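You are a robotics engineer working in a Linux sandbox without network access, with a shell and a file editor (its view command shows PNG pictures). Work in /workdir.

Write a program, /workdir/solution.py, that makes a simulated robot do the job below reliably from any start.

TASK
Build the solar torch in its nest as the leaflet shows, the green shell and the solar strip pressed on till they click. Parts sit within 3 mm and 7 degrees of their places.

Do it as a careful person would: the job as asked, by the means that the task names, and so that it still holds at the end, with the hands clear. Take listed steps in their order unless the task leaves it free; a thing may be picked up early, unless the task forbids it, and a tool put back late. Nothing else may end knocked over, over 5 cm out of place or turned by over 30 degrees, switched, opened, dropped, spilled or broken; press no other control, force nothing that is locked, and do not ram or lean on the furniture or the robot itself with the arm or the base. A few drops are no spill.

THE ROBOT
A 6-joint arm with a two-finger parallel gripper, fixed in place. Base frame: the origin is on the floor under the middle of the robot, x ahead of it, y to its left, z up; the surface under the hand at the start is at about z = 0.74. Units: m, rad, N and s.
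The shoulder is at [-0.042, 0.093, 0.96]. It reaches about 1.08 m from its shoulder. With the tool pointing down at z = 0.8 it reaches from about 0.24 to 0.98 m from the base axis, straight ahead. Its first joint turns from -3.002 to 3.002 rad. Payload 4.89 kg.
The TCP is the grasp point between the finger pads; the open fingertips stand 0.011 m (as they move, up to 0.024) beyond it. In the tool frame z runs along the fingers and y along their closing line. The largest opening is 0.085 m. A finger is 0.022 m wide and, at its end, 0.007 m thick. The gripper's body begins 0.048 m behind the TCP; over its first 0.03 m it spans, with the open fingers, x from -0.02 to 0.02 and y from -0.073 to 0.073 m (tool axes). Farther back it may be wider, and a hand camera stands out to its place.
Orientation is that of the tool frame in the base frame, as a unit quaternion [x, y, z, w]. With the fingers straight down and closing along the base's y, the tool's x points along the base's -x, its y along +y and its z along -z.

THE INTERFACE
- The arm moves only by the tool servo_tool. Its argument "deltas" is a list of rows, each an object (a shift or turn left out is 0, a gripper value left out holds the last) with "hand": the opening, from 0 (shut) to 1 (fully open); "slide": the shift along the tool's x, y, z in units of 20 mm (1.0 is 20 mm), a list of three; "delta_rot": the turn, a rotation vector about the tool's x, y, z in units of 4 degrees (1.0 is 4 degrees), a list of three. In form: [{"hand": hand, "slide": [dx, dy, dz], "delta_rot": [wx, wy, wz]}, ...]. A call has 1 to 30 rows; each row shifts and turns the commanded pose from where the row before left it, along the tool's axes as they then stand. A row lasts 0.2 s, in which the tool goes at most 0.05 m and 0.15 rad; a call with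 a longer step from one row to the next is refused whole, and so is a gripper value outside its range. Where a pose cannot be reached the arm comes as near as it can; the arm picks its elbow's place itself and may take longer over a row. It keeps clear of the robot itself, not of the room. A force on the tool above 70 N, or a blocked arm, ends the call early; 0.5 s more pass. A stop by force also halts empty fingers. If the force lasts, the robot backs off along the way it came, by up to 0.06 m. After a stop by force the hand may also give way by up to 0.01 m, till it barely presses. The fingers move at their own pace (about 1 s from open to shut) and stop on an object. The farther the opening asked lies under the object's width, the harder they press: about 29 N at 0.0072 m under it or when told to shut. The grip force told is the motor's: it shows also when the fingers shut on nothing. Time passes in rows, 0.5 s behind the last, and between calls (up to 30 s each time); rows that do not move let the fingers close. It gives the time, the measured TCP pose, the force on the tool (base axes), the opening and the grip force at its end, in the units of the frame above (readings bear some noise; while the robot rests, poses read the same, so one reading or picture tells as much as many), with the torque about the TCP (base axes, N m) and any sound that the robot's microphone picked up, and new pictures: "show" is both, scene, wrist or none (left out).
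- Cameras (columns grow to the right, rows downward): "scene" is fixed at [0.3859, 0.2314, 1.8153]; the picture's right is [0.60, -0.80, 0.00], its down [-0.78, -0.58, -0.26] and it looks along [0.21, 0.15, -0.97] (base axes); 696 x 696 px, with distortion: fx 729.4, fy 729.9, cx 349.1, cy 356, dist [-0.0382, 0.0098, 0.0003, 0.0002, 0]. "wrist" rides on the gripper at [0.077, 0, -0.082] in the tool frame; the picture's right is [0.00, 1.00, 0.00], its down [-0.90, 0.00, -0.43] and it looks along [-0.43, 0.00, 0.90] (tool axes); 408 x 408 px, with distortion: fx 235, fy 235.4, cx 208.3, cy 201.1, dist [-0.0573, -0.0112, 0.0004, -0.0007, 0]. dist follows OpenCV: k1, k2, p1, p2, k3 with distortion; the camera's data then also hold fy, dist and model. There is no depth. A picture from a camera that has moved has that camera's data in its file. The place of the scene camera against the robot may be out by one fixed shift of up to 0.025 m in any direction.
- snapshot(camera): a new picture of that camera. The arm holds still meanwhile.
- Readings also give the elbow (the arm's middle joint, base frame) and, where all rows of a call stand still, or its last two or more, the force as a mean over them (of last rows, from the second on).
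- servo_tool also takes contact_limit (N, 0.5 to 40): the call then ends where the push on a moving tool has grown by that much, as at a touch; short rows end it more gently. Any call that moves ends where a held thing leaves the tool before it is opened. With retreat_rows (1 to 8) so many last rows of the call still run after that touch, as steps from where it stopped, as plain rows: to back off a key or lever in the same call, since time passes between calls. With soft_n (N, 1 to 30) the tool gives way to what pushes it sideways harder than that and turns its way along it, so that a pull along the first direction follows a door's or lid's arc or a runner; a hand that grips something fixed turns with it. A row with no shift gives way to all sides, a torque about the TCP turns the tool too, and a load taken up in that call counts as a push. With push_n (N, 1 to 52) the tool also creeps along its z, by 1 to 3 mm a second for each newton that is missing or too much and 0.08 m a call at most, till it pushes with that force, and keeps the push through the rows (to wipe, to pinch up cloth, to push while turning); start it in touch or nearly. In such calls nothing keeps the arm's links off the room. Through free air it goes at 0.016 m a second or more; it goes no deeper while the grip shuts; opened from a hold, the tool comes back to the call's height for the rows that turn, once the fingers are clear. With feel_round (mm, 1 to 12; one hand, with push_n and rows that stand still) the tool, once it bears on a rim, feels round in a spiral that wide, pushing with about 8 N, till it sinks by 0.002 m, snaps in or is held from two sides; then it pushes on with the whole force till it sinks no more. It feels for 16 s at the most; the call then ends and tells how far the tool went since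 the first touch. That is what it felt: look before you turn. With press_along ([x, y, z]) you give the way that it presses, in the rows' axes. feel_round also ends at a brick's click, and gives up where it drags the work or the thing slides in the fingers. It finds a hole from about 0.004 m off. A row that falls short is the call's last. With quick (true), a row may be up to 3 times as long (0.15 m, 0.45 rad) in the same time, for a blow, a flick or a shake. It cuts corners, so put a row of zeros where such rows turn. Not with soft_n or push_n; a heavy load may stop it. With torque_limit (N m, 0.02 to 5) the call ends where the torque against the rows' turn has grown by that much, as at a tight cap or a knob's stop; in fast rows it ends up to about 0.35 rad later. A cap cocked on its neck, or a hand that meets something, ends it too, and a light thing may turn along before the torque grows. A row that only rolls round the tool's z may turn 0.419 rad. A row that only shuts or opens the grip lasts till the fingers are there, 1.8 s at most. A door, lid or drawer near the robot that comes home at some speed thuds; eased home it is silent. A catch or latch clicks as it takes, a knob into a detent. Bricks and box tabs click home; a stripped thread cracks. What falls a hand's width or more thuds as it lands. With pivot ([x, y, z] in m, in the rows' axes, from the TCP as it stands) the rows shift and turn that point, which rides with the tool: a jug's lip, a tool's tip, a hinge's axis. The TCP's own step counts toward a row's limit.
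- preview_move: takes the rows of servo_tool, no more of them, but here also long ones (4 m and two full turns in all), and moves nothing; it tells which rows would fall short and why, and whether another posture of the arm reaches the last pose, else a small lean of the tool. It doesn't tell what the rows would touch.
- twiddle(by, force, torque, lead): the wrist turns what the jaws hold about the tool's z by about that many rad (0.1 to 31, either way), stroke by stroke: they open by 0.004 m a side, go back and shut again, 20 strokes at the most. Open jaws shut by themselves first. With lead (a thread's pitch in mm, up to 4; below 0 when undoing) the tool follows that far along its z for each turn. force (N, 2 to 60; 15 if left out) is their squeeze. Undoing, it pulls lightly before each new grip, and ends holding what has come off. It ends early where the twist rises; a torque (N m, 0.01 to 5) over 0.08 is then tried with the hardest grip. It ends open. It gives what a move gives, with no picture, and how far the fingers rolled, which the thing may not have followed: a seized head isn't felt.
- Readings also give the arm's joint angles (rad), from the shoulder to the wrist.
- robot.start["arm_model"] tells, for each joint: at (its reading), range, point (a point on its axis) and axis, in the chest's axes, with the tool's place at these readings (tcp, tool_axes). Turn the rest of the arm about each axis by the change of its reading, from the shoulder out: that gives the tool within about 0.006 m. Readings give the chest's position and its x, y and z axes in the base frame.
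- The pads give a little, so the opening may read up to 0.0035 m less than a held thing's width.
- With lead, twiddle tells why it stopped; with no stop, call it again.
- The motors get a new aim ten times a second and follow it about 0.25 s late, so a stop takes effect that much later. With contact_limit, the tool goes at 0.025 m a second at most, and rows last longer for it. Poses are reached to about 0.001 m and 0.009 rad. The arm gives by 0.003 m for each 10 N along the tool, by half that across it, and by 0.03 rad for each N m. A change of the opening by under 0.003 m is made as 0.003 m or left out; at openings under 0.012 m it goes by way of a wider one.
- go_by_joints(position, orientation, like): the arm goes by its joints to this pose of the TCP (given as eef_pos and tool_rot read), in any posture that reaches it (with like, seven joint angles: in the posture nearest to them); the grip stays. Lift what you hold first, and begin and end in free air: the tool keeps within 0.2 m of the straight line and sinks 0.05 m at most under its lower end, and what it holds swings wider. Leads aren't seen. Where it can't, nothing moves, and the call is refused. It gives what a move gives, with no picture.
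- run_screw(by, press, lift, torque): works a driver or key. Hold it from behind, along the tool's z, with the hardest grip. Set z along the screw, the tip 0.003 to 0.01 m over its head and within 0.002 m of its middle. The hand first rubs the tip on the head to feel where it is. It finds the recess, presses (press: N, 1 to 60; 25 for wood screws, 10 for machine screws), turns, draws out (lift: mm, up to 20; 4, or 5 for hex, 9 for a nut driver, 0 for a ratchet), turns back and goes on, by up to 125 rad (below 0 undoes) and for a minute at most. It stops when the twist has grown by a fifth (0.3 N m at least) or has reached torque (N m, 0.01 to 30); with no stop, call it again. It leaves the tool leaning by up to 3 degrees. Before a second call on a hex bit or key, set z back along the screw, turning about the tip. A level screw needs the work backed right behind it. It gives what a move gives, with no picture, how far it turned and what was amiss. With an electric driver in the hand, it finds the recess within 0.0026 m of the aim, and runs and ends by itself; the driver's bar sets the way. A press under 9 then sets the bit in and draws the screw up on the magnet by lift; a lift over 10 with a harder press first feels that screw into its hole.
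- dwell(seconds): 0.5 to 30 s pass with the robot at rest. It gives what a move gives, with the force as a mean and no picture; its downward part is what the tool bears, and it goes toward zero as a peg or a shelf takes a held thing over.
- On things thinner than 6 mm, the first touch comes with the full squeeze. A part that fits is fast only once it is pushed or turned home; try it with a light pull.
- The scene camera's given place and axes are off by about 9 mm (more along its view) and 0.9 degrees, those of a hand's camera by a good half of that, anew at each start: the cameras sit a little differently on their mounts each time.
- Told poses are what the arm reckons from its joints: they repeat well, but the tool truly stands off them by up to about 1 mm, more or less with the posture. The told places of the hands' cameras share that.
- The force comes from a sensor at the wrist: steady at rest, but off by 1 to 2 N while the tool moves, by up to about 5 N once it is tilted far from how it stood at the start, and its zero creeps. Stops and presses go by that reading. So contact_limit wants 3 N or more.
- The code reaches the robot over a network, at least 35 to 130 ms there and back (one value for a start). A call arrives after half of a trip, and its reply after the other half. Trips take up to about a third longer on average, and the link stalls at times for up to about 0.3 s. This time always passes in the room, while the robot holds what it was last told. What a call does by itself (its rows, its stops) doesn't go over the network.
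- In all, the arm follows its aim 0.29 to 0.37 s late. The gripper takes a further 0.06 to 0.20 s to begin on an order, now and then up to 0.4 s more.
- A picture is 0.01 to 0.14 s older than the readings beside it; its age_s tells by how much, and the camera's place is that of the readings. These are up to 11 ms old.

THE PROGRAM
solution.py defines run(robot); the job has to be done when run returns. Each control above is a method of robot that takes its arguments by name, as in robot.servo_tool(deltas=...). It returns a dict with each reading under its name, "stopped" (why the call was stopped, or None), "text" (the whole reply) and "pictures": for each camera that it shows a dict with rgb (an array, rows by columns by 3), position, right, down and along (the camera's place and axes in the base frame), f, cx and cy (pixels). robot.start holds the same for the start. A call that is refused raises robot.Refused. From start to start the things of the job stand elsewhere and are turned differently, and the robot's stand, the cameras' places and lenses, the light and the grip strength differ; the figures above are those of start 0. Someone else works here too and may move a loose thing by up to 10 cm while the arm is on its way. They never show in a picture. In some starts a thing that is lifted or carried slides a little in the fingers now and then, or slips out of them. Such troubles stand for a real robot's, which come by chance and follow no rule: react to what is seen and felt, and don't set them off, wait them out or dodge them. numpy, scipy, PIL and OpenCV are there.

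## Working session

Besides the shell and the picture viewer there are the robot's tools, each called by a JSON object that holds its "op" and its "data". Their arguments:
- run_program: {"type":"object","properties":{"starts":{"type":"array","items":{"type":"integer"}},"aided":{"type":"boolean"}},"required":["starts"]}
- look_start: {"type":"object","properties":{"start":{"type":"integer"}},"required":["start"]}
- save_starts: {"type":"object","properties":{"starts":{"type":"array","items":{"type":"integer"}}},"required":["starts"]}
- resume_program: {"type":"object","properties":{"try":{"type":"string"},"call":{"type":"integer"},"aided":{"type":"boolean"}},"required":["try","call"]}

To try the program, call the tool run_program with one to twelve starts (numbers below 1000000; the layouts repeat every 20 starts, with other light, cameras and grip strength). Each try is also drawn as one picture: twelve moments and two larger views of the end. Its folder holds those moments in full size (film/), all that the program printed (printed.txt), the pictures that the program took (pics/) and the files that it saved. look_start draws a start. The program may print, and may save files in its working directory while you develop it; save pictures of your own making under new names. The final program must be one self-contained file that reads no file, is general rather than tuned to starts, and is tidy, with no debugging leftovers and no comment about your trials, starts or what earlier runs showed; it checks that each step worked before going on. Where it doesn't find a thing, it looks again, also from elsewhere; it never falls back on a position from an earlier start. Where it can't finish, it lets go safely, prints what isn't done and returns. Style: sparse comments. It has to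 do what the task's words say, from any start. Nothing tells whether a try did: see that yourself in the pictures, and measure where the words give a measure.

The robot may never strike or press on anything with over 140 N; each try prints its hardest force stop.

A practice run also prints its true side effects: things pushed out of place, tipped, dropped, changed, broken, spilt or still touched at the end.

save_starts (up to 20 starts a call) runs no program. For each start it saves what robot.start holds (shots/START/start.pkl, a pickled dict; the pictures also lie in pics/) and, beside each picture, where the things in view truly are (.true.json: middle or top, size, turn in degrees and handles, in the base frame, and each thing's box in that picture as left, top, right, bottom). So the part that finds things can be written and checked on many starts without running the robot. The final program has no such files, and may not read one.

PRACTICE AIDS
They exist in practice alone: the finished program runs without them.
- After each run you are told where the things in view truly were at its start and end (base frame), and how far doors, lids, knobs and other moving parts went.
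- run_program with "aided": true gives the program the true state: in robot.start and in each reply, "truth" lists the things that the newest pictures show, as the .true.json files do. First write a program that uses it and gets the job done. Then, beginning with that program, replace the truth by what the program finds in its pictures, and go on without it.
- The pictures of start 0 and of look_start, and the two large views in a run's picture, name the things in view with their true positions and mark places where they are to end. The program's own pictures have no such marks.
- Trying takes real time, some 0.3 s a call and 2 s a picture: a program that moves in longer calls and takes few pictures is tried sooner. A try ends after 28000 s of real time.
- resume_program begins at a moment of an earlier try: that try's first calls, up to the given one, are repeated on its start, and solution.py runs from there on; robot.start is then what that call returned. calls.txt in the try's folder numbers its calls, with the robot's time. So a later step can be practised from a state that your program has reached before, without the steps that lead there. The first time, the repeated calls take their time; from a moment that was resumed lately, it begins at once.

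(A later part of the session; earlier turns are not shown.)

View /workdir/pics/a.png

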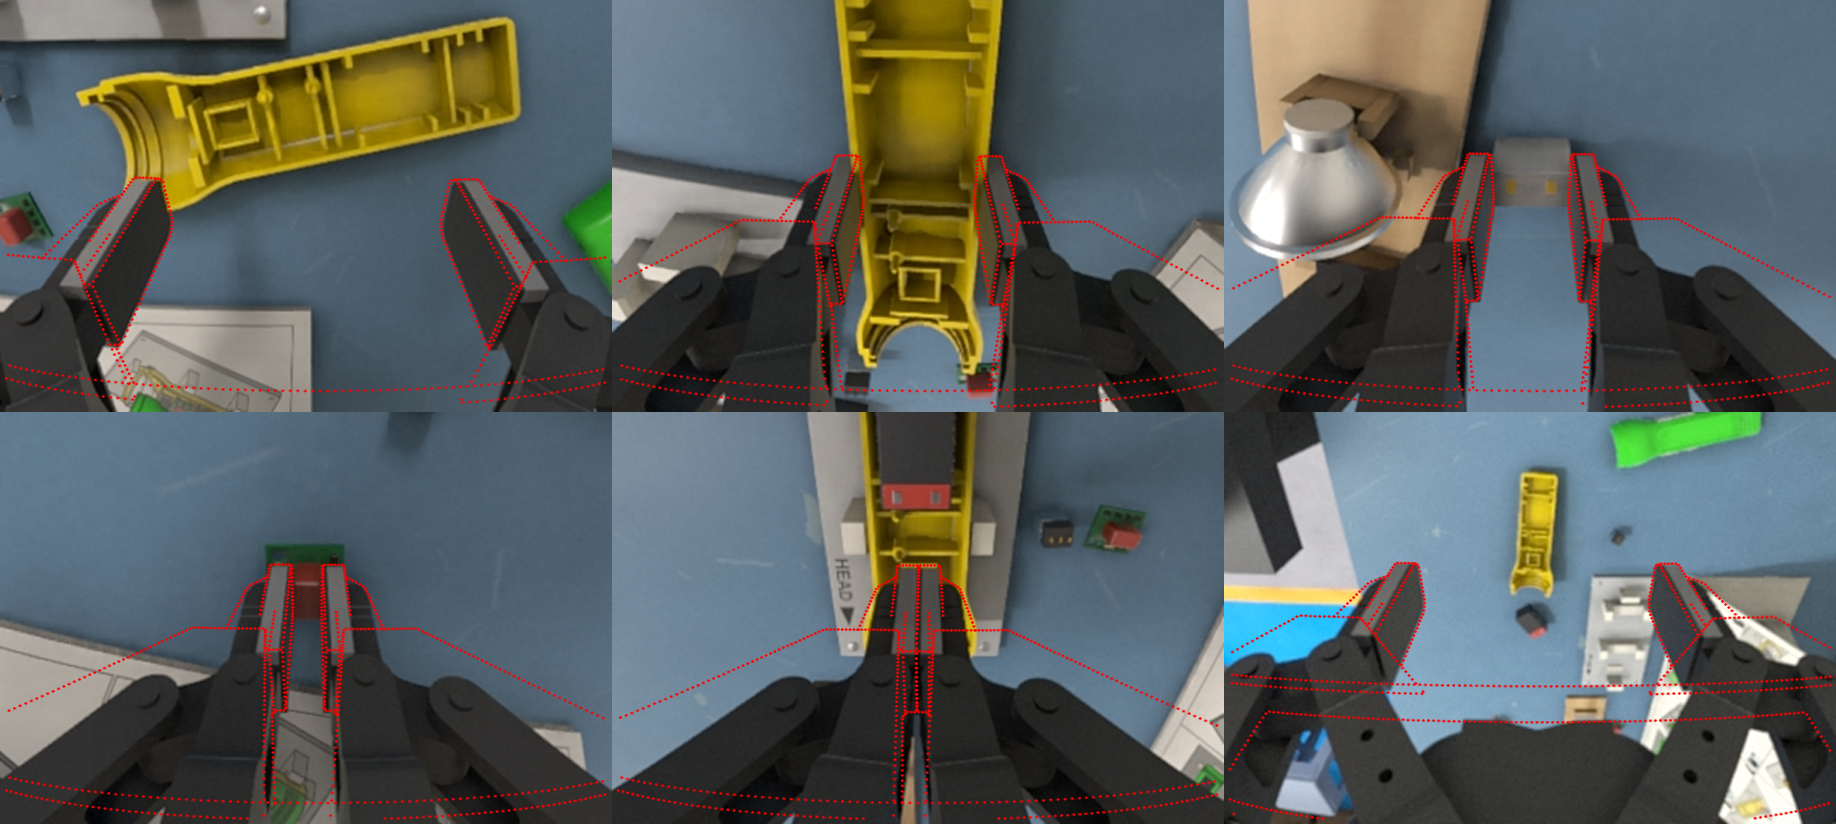

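```bash
cd /workdir; ls; ls src dev runs; wc -l src/*.py dev/*.py; cat src/a_geometry.py; cat src/b_shapes.py
```

```text
dev
pics
runs
shots
solution.py
src
start0
dev:
all.py
arm.py
base.py
cam.py
lib.py
low0.pkl
low1.pkl
mont.py
nest0.pkl
rack0.pkl
t1.py
t_low.py
t_low2.py
t_nest.py
t_parts.py
t_rack.py
t_rack2.py
t_up.py
t_up2.py
truth.pkl
tune.py
vis.py
x1.py
x2.py

runs:
002_start0
003_start0
004_start0
005_start0
006_start0
007_start0
008_start0

src:
a_geometry.py
b_shapes.py
c_things.py
d_vision.py
    73 src/a_geometry.py
   255 src/b_shapes.py
    82 src/c_things.py
   248 src/d_vision.py
   658 dev/all.py
   110 dev/arm.py
    43 dev/base.py
    12 dev/cam.py
    21 dev/lib.py
    13 dev/mont.py
     8 dev/t1.py
    31 dev/t_low.py
     7 dev/t_low2.py
    38 dev/t_nest.py
    20 dev/t_parts.py
     9 dev/t_rack.py
    20 dev/t_rack2.py
     6 dev/t_up.py
    15 dev/t_up2.py
    73 dev/tune.py
   209 dev/vis.py
    57 dev/x1.py
    70 dev/x2.py
  2078 total
"""Builds the solar torch in its nest.

Everything is found by matching shape models to pictures of the wrist camera, which is calibrated
on the fingers and the nest first. Poses are 4 x 4 matrices in metres; shapes are given in mm.
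"""
from dataclasses import dataclass
from functools import lru_cache
from itertools import product

import cv2
import numpy as np
from scipy.spatial import ConvexHull
from scipy.spatial.transform import Rotation

MM = 0.001
DEG = np.pi / 180
X, Y, Z = np.eye(3)


# ---------------------------------------------------------------- poses

def frame(shift=(0, 0, 0), turn=(0, 0, 0)):
    pose = np.eye(4)
    pose[:3, :3] = cv2.Rodrigues(np.array(turn, float))[0]
    pose[:3, 3] = shift
    return pose


def flat(position, yaw):
    return frame(position, yaw * Z)


def from_axes(position, y, z):
    pose = frame(position)
    pose[:3, :3] = np.array([np.cross(y, z), y, z]).T
    return pose


def inv(pose):
    out = np.eye(4)
    out[:3, :3] = pose[:3, :3].T
    out[:3, 3] = -pose[:3, :3].T @ pose[:3, 3]
    return out


def apply(pose, points):
    return np.asarray(points) @ pose[:3, :3].T + pose[:3, 3]


def moved(pose, shift=(0, 0, 0), turn=(0, 0, 0)):
    """The pose shifted, and turned about its own origin, along the base's axes."""
    out = frame(pose[:3, 3] + shift, turn)
    out[:3, :3] = out[:3, :3] @ pose[:3, :3]
    return out


def turn_of(pose):
    return Rotation.from_matrix(pose[:3, :3]).as_rotvec()


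def yaw_of(pose):
    return np.arctan2(pose[1, 0], pose[0, 0])


def apart(a, b):
    """Distance and angle between two poses."""
    return np.linalg.norm(a[:3, 3] - b[:3, 3]), np.linalg.norm(turn_of(inv(a) @ b))


def unit(v):
    return v / (np.linalg.norm(v, axis=-1, keepdims=True) + 1e-12)


# ---------------------------------------------------------------- shapes

TABLE, DARK, PALE, RED, YELLOW, GREEN, BOARD, WOOD, NAVY, GLASS, ANY = range(11)
PLAIN, HOLLOW, BLANK = range(3)


class Model:
    """Convex solids as (points, colour, kind) and lines as (points, normal of their surface).

    A hollow solid shows only its round outline and hides none of the lines; a blank one shows no edges.
    """

    def __init__(self, solids, lines=()):
        points, ends, normals, planes, owners, self.solids = [], [], [], [], [], []
        count = 0
        for corners, colour, kind in solids:
            corners = np.array(corners, float) * MM
            hull = ConvexHull(corners)
            faces = hull.equations
            planes.append(faces[np.unique(faces.round(5), axis=0, return_index=True)[1]])
            self.solids.append(slice(count, count + len(corners)))
            for i, k in product(range(len(faces)), range(3)):
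                j = hull.neighbors[i, k]
                pair = faces[[i, j], :3]
                cut = kind == HOLLOW and max(np.abs(pair[:, 0]).max(), pair[:, 2].max()) > 0.9999
                if i < j and pair[0] @ pair[1] < 0.9999 and kind != BLANK and not cut:
                    ends.append(np.delete(hull.simplices[i], k) + count)
                    normals.append(pair)
                    owners.append(kind)
            points.append(corners)
            count += len(corners)
        for path, normal in lines:
            for i in range(count, count + len(path) - 1):
                ends.append((i, i + 1))
                normals.append((normal, normal))
                owners.append(PLAIN)
            points.append(np.array(path, float) * MM)
            count += len(path)
        self.points = np.vstack(points)
        self.ends = np.array(ends, int).reshape(-1, 2)
        self.normals = np.array(normals, float).reshape(-1, 2, 3)
        bend = (self.normals[:, 0] * self.normals[:, 1]).sum(1)
        self.outer = np.array(owners) == HOLLOW
        self.sharp = ((bend < 0.6) | (bend > 0.99995)) & ~self.outer
        self.colours = np.array([colour for _, colour, _ in solids])
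        self.hollow = np.array([kind == HOLLOW for _, _, kind in solids])
        self.planes = np.vstack(planes)
        self.first = np.cumsum([0] + [len(p) for p in planes[:-1]])
        self.low, self.high = self.points.min(0), self.points.max(0)
        self.middle = (self.low + self.high) / 2
        self.radius = np.linalg.norm(self.points - self.middle, axis=1).max()

    def cast(self, eye, points, grow=-0.12 * MM):
        """At which share of the way from the eye to each point each solid is entered; inf if never."""
        height = self.planes[:, :3] @ eye + self.planes[:, 3] - grow
        rate = (points - eye) @ self.planes[:, :3].T
        rate[np.abs(rate) < 1e-12] = 1e-12
        share = -height / rate
        enter = np.maximum.reduceat(np.where(rate < 0, share, -np.inf), self.first, axis=1)
        leave = np.minimum.reduceat(np.where(rate > 0, share, np.inf), self.first, axis=1)
        return np.where((enter < leave) & (leave > 0), enter, np.inf)

    def hits(self, pose, eye, points, grow=0.0):
        """The first such share and the colour met there, with the model at a pose."""
        eye, points = apply(inv(pose), eye), apply(inv(pose), points)
        near = np.linalg.norm(np.cross(unit(points - eye), self.middle - eye), axis=1) < self.radius + abs(grow)
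        share, colour = np.full(len(points), np.inf), np.zeros(len(points), int)
        for chunk in np.array_split(np.flatnonzero(near), near.sum() // 4000 + 1):
            shares = self.cast(eye, points[chunk], grow)
            share[chunk], colour[chunk] = shares.min(1), self.colours[shares.argmin(1)]
        return share, colour

    def distance(self, points, far=0.03):
        """The least signed distance of the points from the model, or a little less."""
        points = points[((points > self.low - far) & (points < self.high + far)).all(1)]
        if len(points) == 0:
            return far
        heights = points @ self.planes[:, :3].T + self.planes[:, 3]
        return min(np.maximum.reduceat(heights, self.first, axis=1).min(), far)

    def outline(self, eye, step):
        """Points on the edges seen from the eye, step radians apart, and the edges' directions."""
        a, b = self.points[self.ends[:, 0]], self.points[self.ends[:, 1]]
        facing = (self.normals * unit(eye - (a + b) / 2)[:, None]).sum(2)
        seen = (facing[:, 0] * facing[:, 1] < 0) | (self.sharp & (facing.max(1) > 0.05))
        steps = np.linalg.norm(unit(a - eye) - unit(b - eye), axis=1) / step
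        counts = np.where(seen & (steps > 0.4), np.ceil(steps), 0).astype(int)
        edge = np.repeat(np.arange(len(counts)), counts)
        share = (np.arange(len(edge)) - np.repeat(np.cumsum(counts) - counts, counts) + 0.5) / counts[edge]
        points = a[edge] + (b - a)[edge] * share[:, None]
        free = ~((self.cast(eye, points) < 1) & (self.outer[edge, None] | ~self.hollow)).any(1)
        return points[free], unit(b - a)[edge[free]]

    def skin(self, step):
        """Points along all the edges."""
        a, b = self.points[self.ends[:, 0]], self.points[self.ends[:, 1]]
        points = np.vstack([np.linspace(p, q, int(np.linalg.norm(q - p) / step) + 2) for p, q in zip(a, b)])
        return points[np.unique(np.floor(points / step * 2), axis=0, return_index=True)[1]]


def box(x0, x1, y0, y1, z0, z1):
    return list(product((x0, x1), (y0, y1), (z0, z1)))


def prism(axis, outline, a, b):
    return [np.insert(np.array(p, float), axis, t) for p in outline for t in (a, b)]


def turned(*profile, sides=24):
    """A round body about x, from (x, radius) pairs."""
    return [(x, r * np.cos(a), r * np.sin(a)) for x, r in profile for a in np.arange(sides) * 2 * np.pi / sides]


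def arch(side, power, *profile):
    """Half a body above (side 1) or below z = 0, from (x, half width, height) sections."""
    angles = np.linspace(0, np.pi, 15)
    across = np.sign(np.cos(angles)) * np.abs(np.cos(angles)) ** (2 / power)
    up = np.abs(np.sin(angles).round(9)) ** (2 / power)
    return [(x, w * u, side * h * v) for x, w, h in profile for u, v in zip(across, up)]


def line(z, *path):
    return [(x, y, z) for x, y in path], Z


def loop(x0, x1, y0, y1, z):
    return line(z, (x0, y0), (x1, y0), (x1, y1), (x0, y1), (x0, y0))


def circle(x, y, z, radius):
    return line(z, *[(x + radius * np.cos(a), y + radius * np.sin(a)) for a in np.linspace(0, 2 * np.pi, 11)])


def shell(side, colour, kind):
    body = arch(side, 3.9, (-84, 17.2, 13.4), (-82.8, 19.8, 16), (-80, 21, 17.1), (50, 21, 17.1))
    head = arch(side, 2, (34, 19, 14), (49, 25.2, 25), (55, 27, 27), (63, 28.1, 28.1), (73.8, 28.1, 28.1))
    bezel = arch(side, 2, (70, 26.1, 26.1), (84.2, 26.1, 26.1))
    return [(points, colour, kind) for points in (body, head, bezel)]


def lower_shell():
    rim = [(-84, 0), (-84, 17), (-82.8, 19.8), (-80, 21), (34, 21), (39, 21.7), (44, 23.1), (49, 25.1), (54, 26.7),
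           (59, 27.7), (64, 28.1), (74, 28.1), (74.5, 26.2), (84.2, 26.2), (84.2, 20.6), (80.7, 20.6), (80.7, 23.7),
           (77, 23.7), (77, 20.5), (75, 20.5), (75, 23), (69.8, 23), (69.8, 25.5)]
    solids = shell(-1, YELLOW, HOLLOW)
    lines = [loop(22.5, 41, -8.3, 8.3, -4), loop(24.2, 39.4, -6.5, 6.5, -4), loop(43.2, 45.2, -12, 12, -2.6)]
    lines += [loop(x - 1, x + 1, y, 17, -2.9) for x, y in ((-56.9, -17), (-8.8, -17), (-2.8, -5), (16.2, -5))]
    for s in (1, -1):
        solids.append((box(-80, 34, s * 18.7, s * 20, -8, 0), YELLOW, BLANK))
        lines += [line(0, *[(x, s * y) for x, y in rim]), line(0, (-81, 0), (-81, s * 18.55), (34, s * 18.55)),
                  loop(46.8, 50.9, s * 8.4, s * 20.8, 0)]
        lines += [line(0, (x - 1.1, s * 18), (x - 1.1, s * 13.4), (x + 1.1, s * 13.4), (x + 1.1, s * 18))
                  for x in (-69.8, -61.7, -47.8, -17.8)]
    return Model(solids, lines)


def upper_shell():
    pads = [(box(-11.5, 31.5, s * 19, s * 22, 2, 11), ANY, BLANK) for s in (1, -1)]
    return Model(shell(1, GREEN, PLAIN) + pads, [loop(-56.5, 33.7, -13.3, 13.3, 18.3)])


def nest():
    def post(inner, outer, top):
        return [(inner, 8), (outer, 8), (outer, top), (inner + 2.3 * np.sign(inner), top), (inner, top - 2.3)]

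    solids = [box(-112, 112, -50, 50, 0, 8), box(60, 72, -12, 12, 8, 12.1)]
    solids += [prism(1, post(s * 85, s * 95, 31.5), -12, 12) for s in (1, -1)]
    for a, b in ((-74, -58), (2, 18)):
        solids += [box(a, b, -21.35, 21.35, 8, 23.3)] + [prism(0, post(s * 21.35, s * 33, 35.4), a, b) for s in (1, -1)]
    return Model([(points, PALE, PLAIN) for points in solids])


def rack():
    shown = [box(-125, 125, -35, 35, 0, 7.8)] + [box(-90 + s * 1.3, -90 + s * 7.6, -20, 20, 7.8, 16.5) for s in (1, -1)]
    shown += [box(x - 3, x + 3, -20, 20, 7.8, 18) for x in (39.5, 103)]
    cradle = [box(-40, -34, -13, 13, 7.8, 23), box(-18, -10, -18, 18, 7.8, 12)]
    return Model([(points, WOOD, PLAIN) for points in shown] + [(points, WOOD, BLANK) for points in cradle])


def pin_block():
    solids = [(box(-7, 7, -13, 13, 0, 20.8), PALE, PLAIN), (box(-15, -7, -10.4, 10.4, 0, 1.7), PALE, PLAIN)]
    solids += [(box(-14.5, -7, s * 5.4, s * 7.2, 4.9, 11.1), ANY, PLAIN) for s in (1, -1)]
    return Model(solids, [loop(-0.9, 4.05, s * 4.8, s * 7.8, 20.9) for s in (1, -1)])


def battery():
    solids = [(box(-22.2, 12.2, -12.9, 12.9, 0, 22), DARK, BLANK), (box(12.2, 22.2, -12.9, 12.9, 0, 21.5), DARK, BLANK),
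              (box(12.2, 22.2, -12.9, 12.9, 21.5, 22), RED, BLANK), (box(-22.2, 22.2, -12.9, 12.9, 0, 22), ANY, PLAIN)]
    return Model(solids, [line(22, (12.2, -12.9), (12.2, 12.9))])


def circuit_board():
    outline = [(u * (7.8 - dx), 0.85 + v * (5 - dy)) for u, v in product((1, -1), repeat=2) for dx, dy in ((1.2, 0), (0, 1.2))]
    solids = [(box(-13.5, 13.5, -13, 13, 0, 1.7), BOARD, PLAIN), (prism(2, outline, 1.7, 13.6), RED, PLAIN),
              (box(-3, 3, -10.6, -8.4, 1.7, 3), WOOD, PLAIN)]
    solids += [(box(x - 1.7, x + 1.7, 8.2, 10.8, 1.7, 3), DARK, BLANK) for x in (-9, -3, 3, 9)]
    return Model(solids, [circle(s * 9.55, -9.1, 1.7, 2.1) for s in (1, -1)])


def switch():
    solids = [(box(-6.9, 6.9, -5.95, 5.95, 0, 12.9), ANY, PLAIN), (box(-6.9, 6.9, -5.95, 5.95, 12.9, 19.5), DARK, PLAIN)]
    return Model(solids, [loop(x - 0.6, x + 0.6, -1.3, 1.3, 21.2) for x in (-4.4, 0, 4.4)])


def lamp_cup():
    pieces = [turned((-14, 8), (-7.4, 8), sides=16), turned((-7.4, 8.3), (2.1, 15.6), (11.5, 20.5)), turned((11.5, 22.6), (14, 22.6))]
    return Model([(points, GLASS, PLAIN) for points in pieces])


def leaflet():
    return Model([(prism(0, [(0, 0), (135, 265), (193, 0)], -210, 210), PALE, PLAIN)])


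def tip(gap):
    """How far the fingertips stand beyond the TCP."""
    return np.interp(gap / MM, [0, 9, 17, 30, 42, 51, 68.5, 85.3], [24.1, 24.5, 24.4, 23.5, 22.3, 20.9, 17, 11]) * MM


def pad(gap, side):
    end, inner = tip(gap) / MM, gap / MM / 2
    outline = [(s * x, end - z) for s in (1, -1) for x, z in ((8, 0), (11, 3), (11, 37.5))]
    return prism(1, outline, side * inner, side * (inner + 6.65))


def finger_pads(gap):
    end, inner = tip(gap) / MM, gap / MM / 2
    solids, lines = [], []
    for s in (1, -1):
        solids += [(pad(gap, s), DARK, PLAIN), (box(-13, 13, s * (inner + 6.7), s * 75, -60, end - 6), DARK, BLANK)]
        lines.append(([(11, s * (inner + 1.5), end - z) for z in (3, 37.5)], X))
    return Model(solids, lines)


@lru_cache(None)
def gripper(gap_mm):
    """The fingers and the palm, in the tool's frame."""
    end, inner = tip(gap_mm * MM) / MM, gap_mm / 2
    solids = [box(-20, 20, -73, 73, -78, -48), box(-36, 36, -36, 36, -78, -66)]
    for s in (1, -1):
        back = [(8, 3, 7, end - 5), (10, 3, 12, end - 13), (12, 3, 15, end - 38)]
        link = [(15, inner + 4, inner + 21, end - 35), (20, 0.45 * inner + 2, 64 + 0.2 * inner, -50)]
        solids += [pad(gap_mm * MM, s),
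                   [p for x, a, b, z in back for p in box(-x, x, s * (inner + a), s * (inner + b), z, z)],
                   [p for x, a, b, z in link for p in box(-x, x, s * a, s * b, z, z)]]
    return Model([(points, DARK, PLAIN) for points in solids])


@lru_cache(None)
def hand_points(gap_mm):
    """Points on the gripper, its camera and the wrist."""
    bulk = [box(30, 97, -24, 24, -120, -68), box(-62, 40, -40, 40, -160, -95), box(-55, 55, -55, 55, -300, -160)]
    pads = Model([(pad(gap_mm * MM, s), DARK, PLAIN) for s in (1, -1)])
    return np.vstack([pads.skin(3 * MM), gripper(gap_mm).skin(9 * MM), Model([(p, DARK, PLAIN) for p in bulk]).skin(0.025)])
```

```bash
cd /workdir; cat src/c_things.py; cat src/d_vision.py
```

```text
# ---------------------------------------------------------------- things

@dataclass(eq=False)
class Thing:
    """Lengths in mm.

    ups: the directions that can point up when it lies on a top, the usual one first.
    seat: its place in the torch; floor: how low the fingertips may go there.
    grips: (x, y, height of the fingertips, turn, width) from above, the best first.
    holds: (middle, closing axis, width) for taking it from any side.
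    symmetry: HALF if a half turn about z changes nothing, ROUND if no turn about x does.
    """

    name: str
    model: Model
    ups: tuple = (Z,)
    seat: tuple = None
    floor: float = 0.0
    grips: tuple = ()
    holds: tuple = ()
    symmetry: int = 0
    pose: np.ndarray = None

    @property
    def middle(self):
        return apply(self.pose, self.model.middle)

    def resting(self, up, yaw, point):
        """Its pose with that direction up and its middle over a point of the top that bears it."""
        up = unit(np.array(up, float))
        pose = frame(turn=yaw * Z) @ inv(from_axes((0, 0, 0), unit(np.cross(up, X if abs(up[0]) < 0.8 else -Z)), up))
        pose[:3, 3] = point - apply(pose, self.model.middle) * (1, 1, 0) - (self.model.points @ up).min() * Z
        return pose

    def like(self, pose, wanted):
        """Of the poses that look the same, the one nearest to the wanted one."""
        if self.symmetry == ROUND:
            axis = pose[:3, 0] * (-1 if self.model.high[0] < 3 * MM and pose[:3, 0] @ wanted[:3, 0] < 0 else 1)
            y = unit(wanted[:3, 1] - axis * (axis @ wanted[:3, 1]) + np.cross(wanted[:3, 2], axis))
            return from_axes(pose[:3, 3], y, np.cross(axis, y))
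        if self.symmetry == HALF and pose[:3, 0] @ wanted[:3, 0] < 0:
            return pose @ frame(turn=np.pi * Z)
        return pose


HALF, ROUND = 1, 2
PARTING = 39.9 * MM
RACK_PLACES = {"lamp cup": (-27, 0, 30.7), "lens": (-90, 0, 30.5), "solar strip": (75, 0, 18)}


def make_parts():
    """The parts in the leaflet's order."""
    return [
        Thing("lower shell", lower_shell(), [(0.077, 0, 1), -Z], (0, 0, 0), -25,
              [(x, 0, z, 0, 42) for z in (-14, -9) for x in (-12, -22, -34, -44)],
              [((x, 0, -6), Y, 42) for x in (0, 20, -25, -55)]),
        Thing("pin block", pin_block(), [Z, -X, Y, -Y, -Z, (1, 0, 0.8)], (-65.5, 0, -13), 0.7,
              [(0, 0, z, 0, 26) for z in (10.5, 14, 16.5)],
              [((0, 0, 10.5), Y, 26), ((0, 0, 16), X, 14), ((0, 0, 10.4), Z, 21)]),
        Thing("battery", battery(), [Z, Y, -Y, -Z, X, -X], (-32.85, 0, -13), 0.7,
              [(x, 0, z, 0, 26) for z in (10.5, 14, 17) for x in (0, -9, 9)],
              [((0, 0, 11), Y, 26), ((0, 0, 11), X, 45), ((0, 0, 11), Z, 22)]),
        Thing("circuit board", circuit_board(), [Z, -Z, (0, 1, -0.65), (0, -1, -0.55), (1, 0, -0.5), (-1, 0, -0.5)],
              (6.7, 0, -2.9), 2.8, [(0, 0.85, z, 0, 10) for z in (5, 8)],
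              [((0, 0.85, 9), Y, 10), ((0, 0.85, 9), X, 15.6), ((0, 0, 1), Y, 26), ((0, 0, 1), X, 27), ((0, 0.85, 6.8), Z, 13.6)]),
        Thing("switch", switch(), [Z, Y, X, -Z], (31.8, 0, -13), -2.6,
              [(0, 0, z, 0, 12) for z in (9.5, 13.5, 15.5)],
              [((0, 0, 10), Y, 12), ((0, 0, 10), X, 14), ((0, 0, 10), Z, 20)], HALF),
        Thing("lamp cup", lamp_cup(), [(0.57, 0, 1), -X, X], (60.2, 0, -0.4), 0.5,
              [(12.7, 0, z, 0, 45) for z in (-1, 2.5)],
              [((12.7, 0, 0), Y, 45), ((-10.7, 0, 0), Y, 16)], ROUND),
        Thing("lens", Model([(turned((-1.1, 22.4), (1.1, 22.4)), GLASS, PLAIN)]), [X], (78.85, 0, -1.2), 23,
              [(0, 0, z, 90, 2.3) for z in (12.5, 17)], [((0, 0, 0), Y, 45)], ROUND),
        Thing("green shell", upper_shell(), [Z, (-0.077, 0, -1)], (0, 0, 0), -4,
              [(x, 0, z, 0, 42) for z in (1.5, 5) for x in (-10, 8, -26, -42)],
              [((x, 0, 6), Y, 42) for x in (0, 20, -25, -55)]),
        Thing("solar strip", Model([(box(-43.7, 43.7, -12.4, 12.4, 0, 2.8), NAVY, PLAIN)]), [Z], (-11.4, 0, 16.3), 18.8,
              [(x, 0, z, 0, 25) for z in (-1, 0.5) for x in (0, -10, 10)],
              [((x, 0, 1.4), Y, 25) for x in (0, -15, 15)], HALF),
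    ]


# ---------------------------------------------------------------- vision

# Mean and spread of each colour: log brightness against the table's, red - green, yellow - blue.
PALETTE = np.array([
    [(0.0, -0.22, -0.29), (0.5, 0.06, 0.075)],
    [(-0.7, 0.0, -0.02), (0.36, 0.07, 0.09)],
    [(0.3, 0.03, 0.05), (0.36, 0.055, 0.075)],
    [(-0.25, 0.8, 0.5), (0.45, 0.3, 0.19)],
    [(-0.2, 0.28, 1.08), (0.5, 0.13, 0.27)],
    [(-0.15, -1.25, 0.75), (0.4, 0.35, 0.24)],
    [(-0.6, -0.46, 0.13), (0.4, 0.19, 0.13)],
    [(0.1, 0.24, 0.41), (0.4, 0.07, 0.1)],
    [(-1.15, -0.05, -0.33), (0.3, 0.1, 0.27)],
    [(0.25, -0.02, -0.01), (0.25, 0.1, 0.14)],
], np.float32)


class View:
    """A picture of the wrist camera, with the hand's pose and opening."""

    def __init__(self, picture, tool, gap, mount):
        self.tool, self.gap, self.mount = tool, gap, mount
        rgb = np.asarray(picture["rgb"], np.float32)
        self.size = np.array(rgb.shape[1::-1])
        self.focal = np.array([picture["f"], picture.get("fy", picture["f"])])
        self.centre = np.array([picture["cx"], picture["cy"]])
        self.dist = np.array(picture.get("dist", np.zeros(5)), float)
        mix = np.array([[1 / 3, 1 / 3, 1 / 3], [1, -1, 0], [0.5, 0.5, -1]], np.float32)
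        self.image = rgb @ mix.T * np.float32([1, 0.7, 0.8])
        tones = cv2.GaussianBlur(rgb, (0, 0), 0.7) @ mix.T
        level = tones[..., :1] + 10
        tones = np.dstack([np.log(level), tones[..., 1:] / level])
        table = (np.abs(tones[..., 1:] - PALETTE[TABLE, 0, 1:]) < 0.11).all(2)
        if table.sum() > 500:
            usual = np.median(tones[table], axis=0)
            tones -= usual - PALETTE[TABLE, 0]
            share = cv2.blur(np.float32(table), (121, 121))
            tones[..., 0] -= 0.7 * cv2.blur(tones[..., 0] * table, (121, 121)) / (share + 0.05)
        else:
            tones[..., 0] -= np.median(tones[..., 0])
        self.tones = tones

    @property
    def pose(self):
        return self.tool @ self.mount

    @property
    def eye(self):
        return self.pose[:3, 3]

    def project(self, points):
        """Pixels of points in the camera's frame."""
        x, y = (points[:, :2] / np.maximum(points[:, 2:], 1e-4)).T
        k1, k2, p1, p2, k3 = self.dist
        r = np.minimum(x * x + y * y, 2.2)
        gain = 1 + r * (k1 + r * (k2 + r * k3))
        return self.centre + self.focal * np.stack([x * gain + 2 * p1 * x * y + p2 * (r + 2 * x * x),
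                                                    y * gain + p1 * (r + 2 * y * y) + 2 * p2 * x * y], 1)

    def inside(self, pixels):
        return ((pixels > 3) & (pixels < self.size - 4)).all(1)

    def masked(self, points, margin):
        """Which points are behind the gripper."""
        return gripper(round(self.gap / MM)).hits(self.tool, self.eye, points, margin)[0] < 1


def sample(image, pixels):
    pixels = np.asarray(pixels, np.float32)
    return cv2.remap(image, pixels[..., 0], pixels[..., 1], cv2.INTER_CUBIC, borderMode=cv2.BORDER_REPLICATE)


class Edges:
    """A model's visible edges, each point paired with an edge of the picture within reach (pixels)."""

    SPACING = 2.0

    def __init__(self, view, model, seen, reach, hidden):
        self.view = view
        points, directions = model.outline(inv(seen)[:3, 3], self.SPACING / view.focal[0])
        local = apply(seen, points)
        pixels = view.project(local)
        keep = view.inside(pixels) & (local[:, 2] > 0.02) & ~hidden(apply(view.pose, local))
        self.points, pixels = points[keep], pixels[keep]
        along = unit(view.project(apply(seen, self.points + 1e-4 * directions[keep])) - pixels)
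        self.normals = along @ np.array([[0, 1], [-1, 0]])
        self.targets, self.weights, self.clear = pixels, np.zeros(len(pixels)), np.zeros(len(pixels))
        if len(pixels) == 0:
            return
        across = np.abs(self.normals @ pixels.T - (self.normals * pixels).sum(1, keepdims=True))
        beside = np.abs(along @ pixels.T - (along * pixels).sum(1, keepdims=True)) < 0.6 * self.SPACING
        self.clear = np.interp(np.where(beside & (across > 0.35), across, 99).min(1), [1.6, 3.2], [0.1, 1])
        steps = np.arange(-np.ceil(reach) - 1.5, np.ceil(reach) + 1.6, 0.5)
        path = pixels[:, None] + self.normals[:, None] * steps[:, None]
        profile = sum(sample(view.image, path + along[:, None] * t) for t in (-0.9, 0, 0.9)) / 3
        slope = np.linalg.norm(profile[:, 3:] - profile[:, :-3], axis=2) / 1.5
        where, inner = (steps[3:] + steps[:-3]) / 2, slope[:, 1:-1]
        peaks = (inner >= slope[:, :-2]) & (inner > slope[:, 2:])
        merit = peaks * np.sqrt(inner) * np.exp(-0.5 * (where[1:-1] / (0.7 * reach)) ** 2)
        best, rows = merit.argmax(1) + 1, np.arange(len(pixels))
        left, top, right = (slope[rows, best + i] for i in (-1, 0, 1))
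        offset = where[best] + 0.25 * np.clip((left - right) / np.minimum(left - 2 * top + right, -1e-6), -1, 1)
        self.targets = pixels + self.normals * offset[:, None]
        self.weights = self.clear * (merit.max(1) > 0) * np.interp(top, [2.5, 6, 14], [0, 0.6, 1])

    def errors(self, seen):
        return ((self.view.project(apply(seen, self.points)) - self.targets) * self.normals).sum(1)


def solve(terms, spread, reaches):
    """The unknowns that lay the models on the pictures' edges, and the share of edges that then match.

    A term is (view, model, its pose in the camera's frame as a function of the unknowns, test for hidden points).
    """
    spread = np.array(spread, float)
    x = np.zeros(len(spread))
    for reach in reaches:
        matches = [(Edges(view, model, seen(x), reach, hidden), seen) for view, model, seen, hidden in terms]
        for _ in range(2):
            hessian, gradient = np.diag(spread ** -2), x / spread ** 2
            for edges, seen in matches:
                error = edges.errors(seen(x))
                slopes = np.array([edges.errors(seen(x + step)) - error for step in 1e-6 * np.eye(len(x))]) / 1e-6
                weight = edges.weights / (1 + (error / (0.35 * reach)) ** 2) ** 2
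                hessian, gradient = hessian + slopes * weight @ slopes.T, gradient + slopes @ (weight * error)
            x = x - np.linalg.solve(hessian, gradient)
    matched = sum(edges.weights @ np.exp(-0.5 * (edges.errors(seen(x)) / 0.6) ** 2) for edges, seen in matches)
    return x, matched / (sum(edges.clear.sum() for edges, _ in matches) + 5)


def hidden_by(view, others):
    def hidden(points):
        out = view.masked(points, 0.7 * MM)
        for other in others:
            out |= other.model.hits(other.pose, view.eye, points, -2 * MM * other.model.hollow.any())[0] < 0.995
        return out

    return hidden


def fit(model, views, pose, others, shift, turn, reaches=(4, 3, 2, 1.5), axes=np.eye(3)):
    """Refines a pose by edges; shift (mm) and turn (degrees) tell how far off it may be along the axes."""
    centre = frame(model.middle)

    def placed(x):
        return moved(pose @ centre, axes @ x[:3], axes @ x[3:]) @ inv(centre)

    terms = [(v, model, lambda x, back=inv(v.pose): back @ placed(x), hidden_by(v, others)) for v in views]
    x, quality = solve(terms, np.r_[np.multiply(shift, MM), np.multiply(turn, DEG)], reaches)
    return placed(x), quality


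class Plan:
    """A picture laid on a level plane, with the evidence for each colour against what is known to be there."""

    def __init__(self, view, centre, half, step, others):
        self.eye, self.centre, self.step = view.eye, np.array(centre, float), step
        self.half = int(np.ceil(half / step))
        side = np.arange(-self.half, self.half + 1) * step
        shape = (len(side), len(side))
        points = (self.centre + side[None, :, None] * X + side[:, None, None] * Y).reshape(-1, 3)
        pixels = view.project(apply(inv(view.pose), points))
        tones = sample(view.tones, pixels.reshape(*shape, 2)).reshape(-1, 1, 3)
        likeness = np.exp(-0.4 * (((tones - PALETTE[:, 0]) / PALETTE[:, 1]) ** 2).sum(2))
        seen = view.inside(pixels)
        seen[seen] = ~view.masked(points[seen], 1.5 * MM)
        depth, behind = np.full(len(points), np.inf), np.full(len(points), TABLE)
        for other in others:
            share, colour = other.model.hits(other.pose, view.eye, points, 0.5 * step)
            behind, depth = np.where(share < depth, colour, behind), np.minimum(share, depth)
        seen &= (depth > 1) & (behind != ANY)
        known = likeness[np.arange(len(points)), behind % ANY][:, None]
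        floor = np.maximum(known, 0.06)
        self.evidence = np.float32((likeness - floor) / (likeness + floor) * seen[:, None]).reshape(*shape, -1)
        self.stray = np.float32(np.clip(1 - known[:, 0] / 0.12, 0, 1) * seen).reshape(shape)

    def point(self, column, row):
        return self.centre + np.array([column - self.half, row - self.half, 0]) * self.step

    def own(self, model):
        return self.evidence[..., np.setdiff1d(model.colours, ANY)].max(2).clip(0)

    def paint(self, model, pose, half):
        """The model's colours on the middle of the plane, and -1 beside it."""
        points = apply(pose, model.points)
        rays = points - self.eye
        spots = self.eye + rays * ((self.centre[2] - self.eye[2]) / np.minimum(rays[:, 2:], -0.02))
        spots = np.int32(((spots - self.centre)[:, :2] / self.step + half) * 16)
        canvas = np.full((2 * half + 1,) * 2, -1, np.int16)
        order = [-np.linalg.norm(rays[solid].mean(0)) if model.colours[i] != ANY else -9 for i, solid in enumerate(model.solids)]
        order[0] = min(order[0], -8) if model.colours[0] == BOARD and pose[2, 2] > 0.5 else order[0]
        for i in np.argsort(order):
            cv2.fillConvexPoly(canvas, cv2.convexHull(spots[model.solids[i]]), int(model.colours[i]), cv2.LINE_8, 4)
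        return canvas

    def scores(self, model, pose, half, own):
        """How well the model explains the plane at each shift, in pixels, and its coloured area."""
        canvas = self.paint(model, pose, half)
        body = np.uint8(canvas >= 0)
        ring = np.float32(cv2.dilate(body, np.ones((7, 7))) > cv2.dilate(body, np.ones((3, 3))))
        total = -cv2.matchTemplate(0.6 * own + 0.4 * self.stray, ring, cv2.TM_CCORR)
        for colour in np.setdiff1d(model.colours, ANY):
            total += cv2.matchTemplate(np.ascontiguousarray(self.evidence[..., colour]), np.float32(canvas == colour), cv2.TM_CCORR)
        return total, ((canvas >= 0) & (canvas != ANY)).sum()


def match_colours(thing, views, poses, reach, others, cells=16):
    """Slides each pose about by up to reach; gives (gain in m2, share of the thing that matches, pose), best first."""
    model = thing.model
    step, half = model.radius / cells, int(1.5 * cells) + 3
    centre = np.mean([apply(pose, model.middle) for pose in poses], axis=0)
    plans = [Plan(view, centre, reach + half * step, step, others) for view in views]
    owns = [plan.own(model) for plan in plans]
    found = []
    for pose in poses:
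        total, area = (sum(a) for a in zip(*(plan.scores(model, pose, half, own) for plan, own in zip(plans, owns))))
        row, column = np.unravel_index(total.argmax(), total.shape)
        shift = plans[0].point(column + half, row + half) - centre
        found.append((total.max() * step ** 2, total.max() / (area + 1), moved(pose, shift)))
    return sorted(found, key=lambda item: -item[0])


def blobs(thing, plan, count):
    """The likeliest places for a thing on a plane."""
    own, size = plan.own(thing.model), thing.model.radius / plan.step
    bump = cv2.GaussianBlur(own, (0, 0), 0.4 * size) - 0.8 * cv2.GaussianBlur(np.maximum(own, plan.stray), (0, 0), size)
    rows, columns = np.nonzero((bump == cv2.dilate(bump, np.ones((int(size) + 2,) * 2))) & (bump > 0.03))
    return [plan.point(columns[i], rows[i]) for i in np.argsort(-bump[rows, columns])[:count]]


def find_mount(view):
    """The camera's pose on the hand, roughly, from the fingers in one picture."""
    pads, seen = finger_pads(view.gap), inv(view.mount)
    edges = Edges(view, pads, seen, 1, lambda points: np.zeros(len(points), bool))
    grey = cv2.GaussianBlur(np.log(view.image[..., 0] + 10), (0, 0), 1.5)
    slope = np.dstack([cv2.Sobel(grey, -1, 1, 0), cv2.Sobel(grey, -1, 0, 1)])

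    def merit(shift):
        pixels = view.project(apply(seen, edges.points) - shift).round().astype(int).clip(0, view.size - 1)
        return np.sqrt(np.abs((slope[pixels[:, 1], pixels[:, 0]] * edges.normals).sum(1))).mean()

    side, deep = np.arange(-19.5, 20, 1.5) * MM, np.arange(-27, 28, 3) * MM
    rough = view.mount @ frame(max(np.array(list(product(side, side, deep))), key=merit))
    term = (view, pads, lambda x: inv(rough @ frame(x[:3], x[3:])), lambda points: np.zeros(len(points), bool))
    x, _ = solve([term], [0.005] * 3 + [0.004] * 3, (4, 3, 2, 1.5))
    return rough @ frame(x[:3], x[3:])
```

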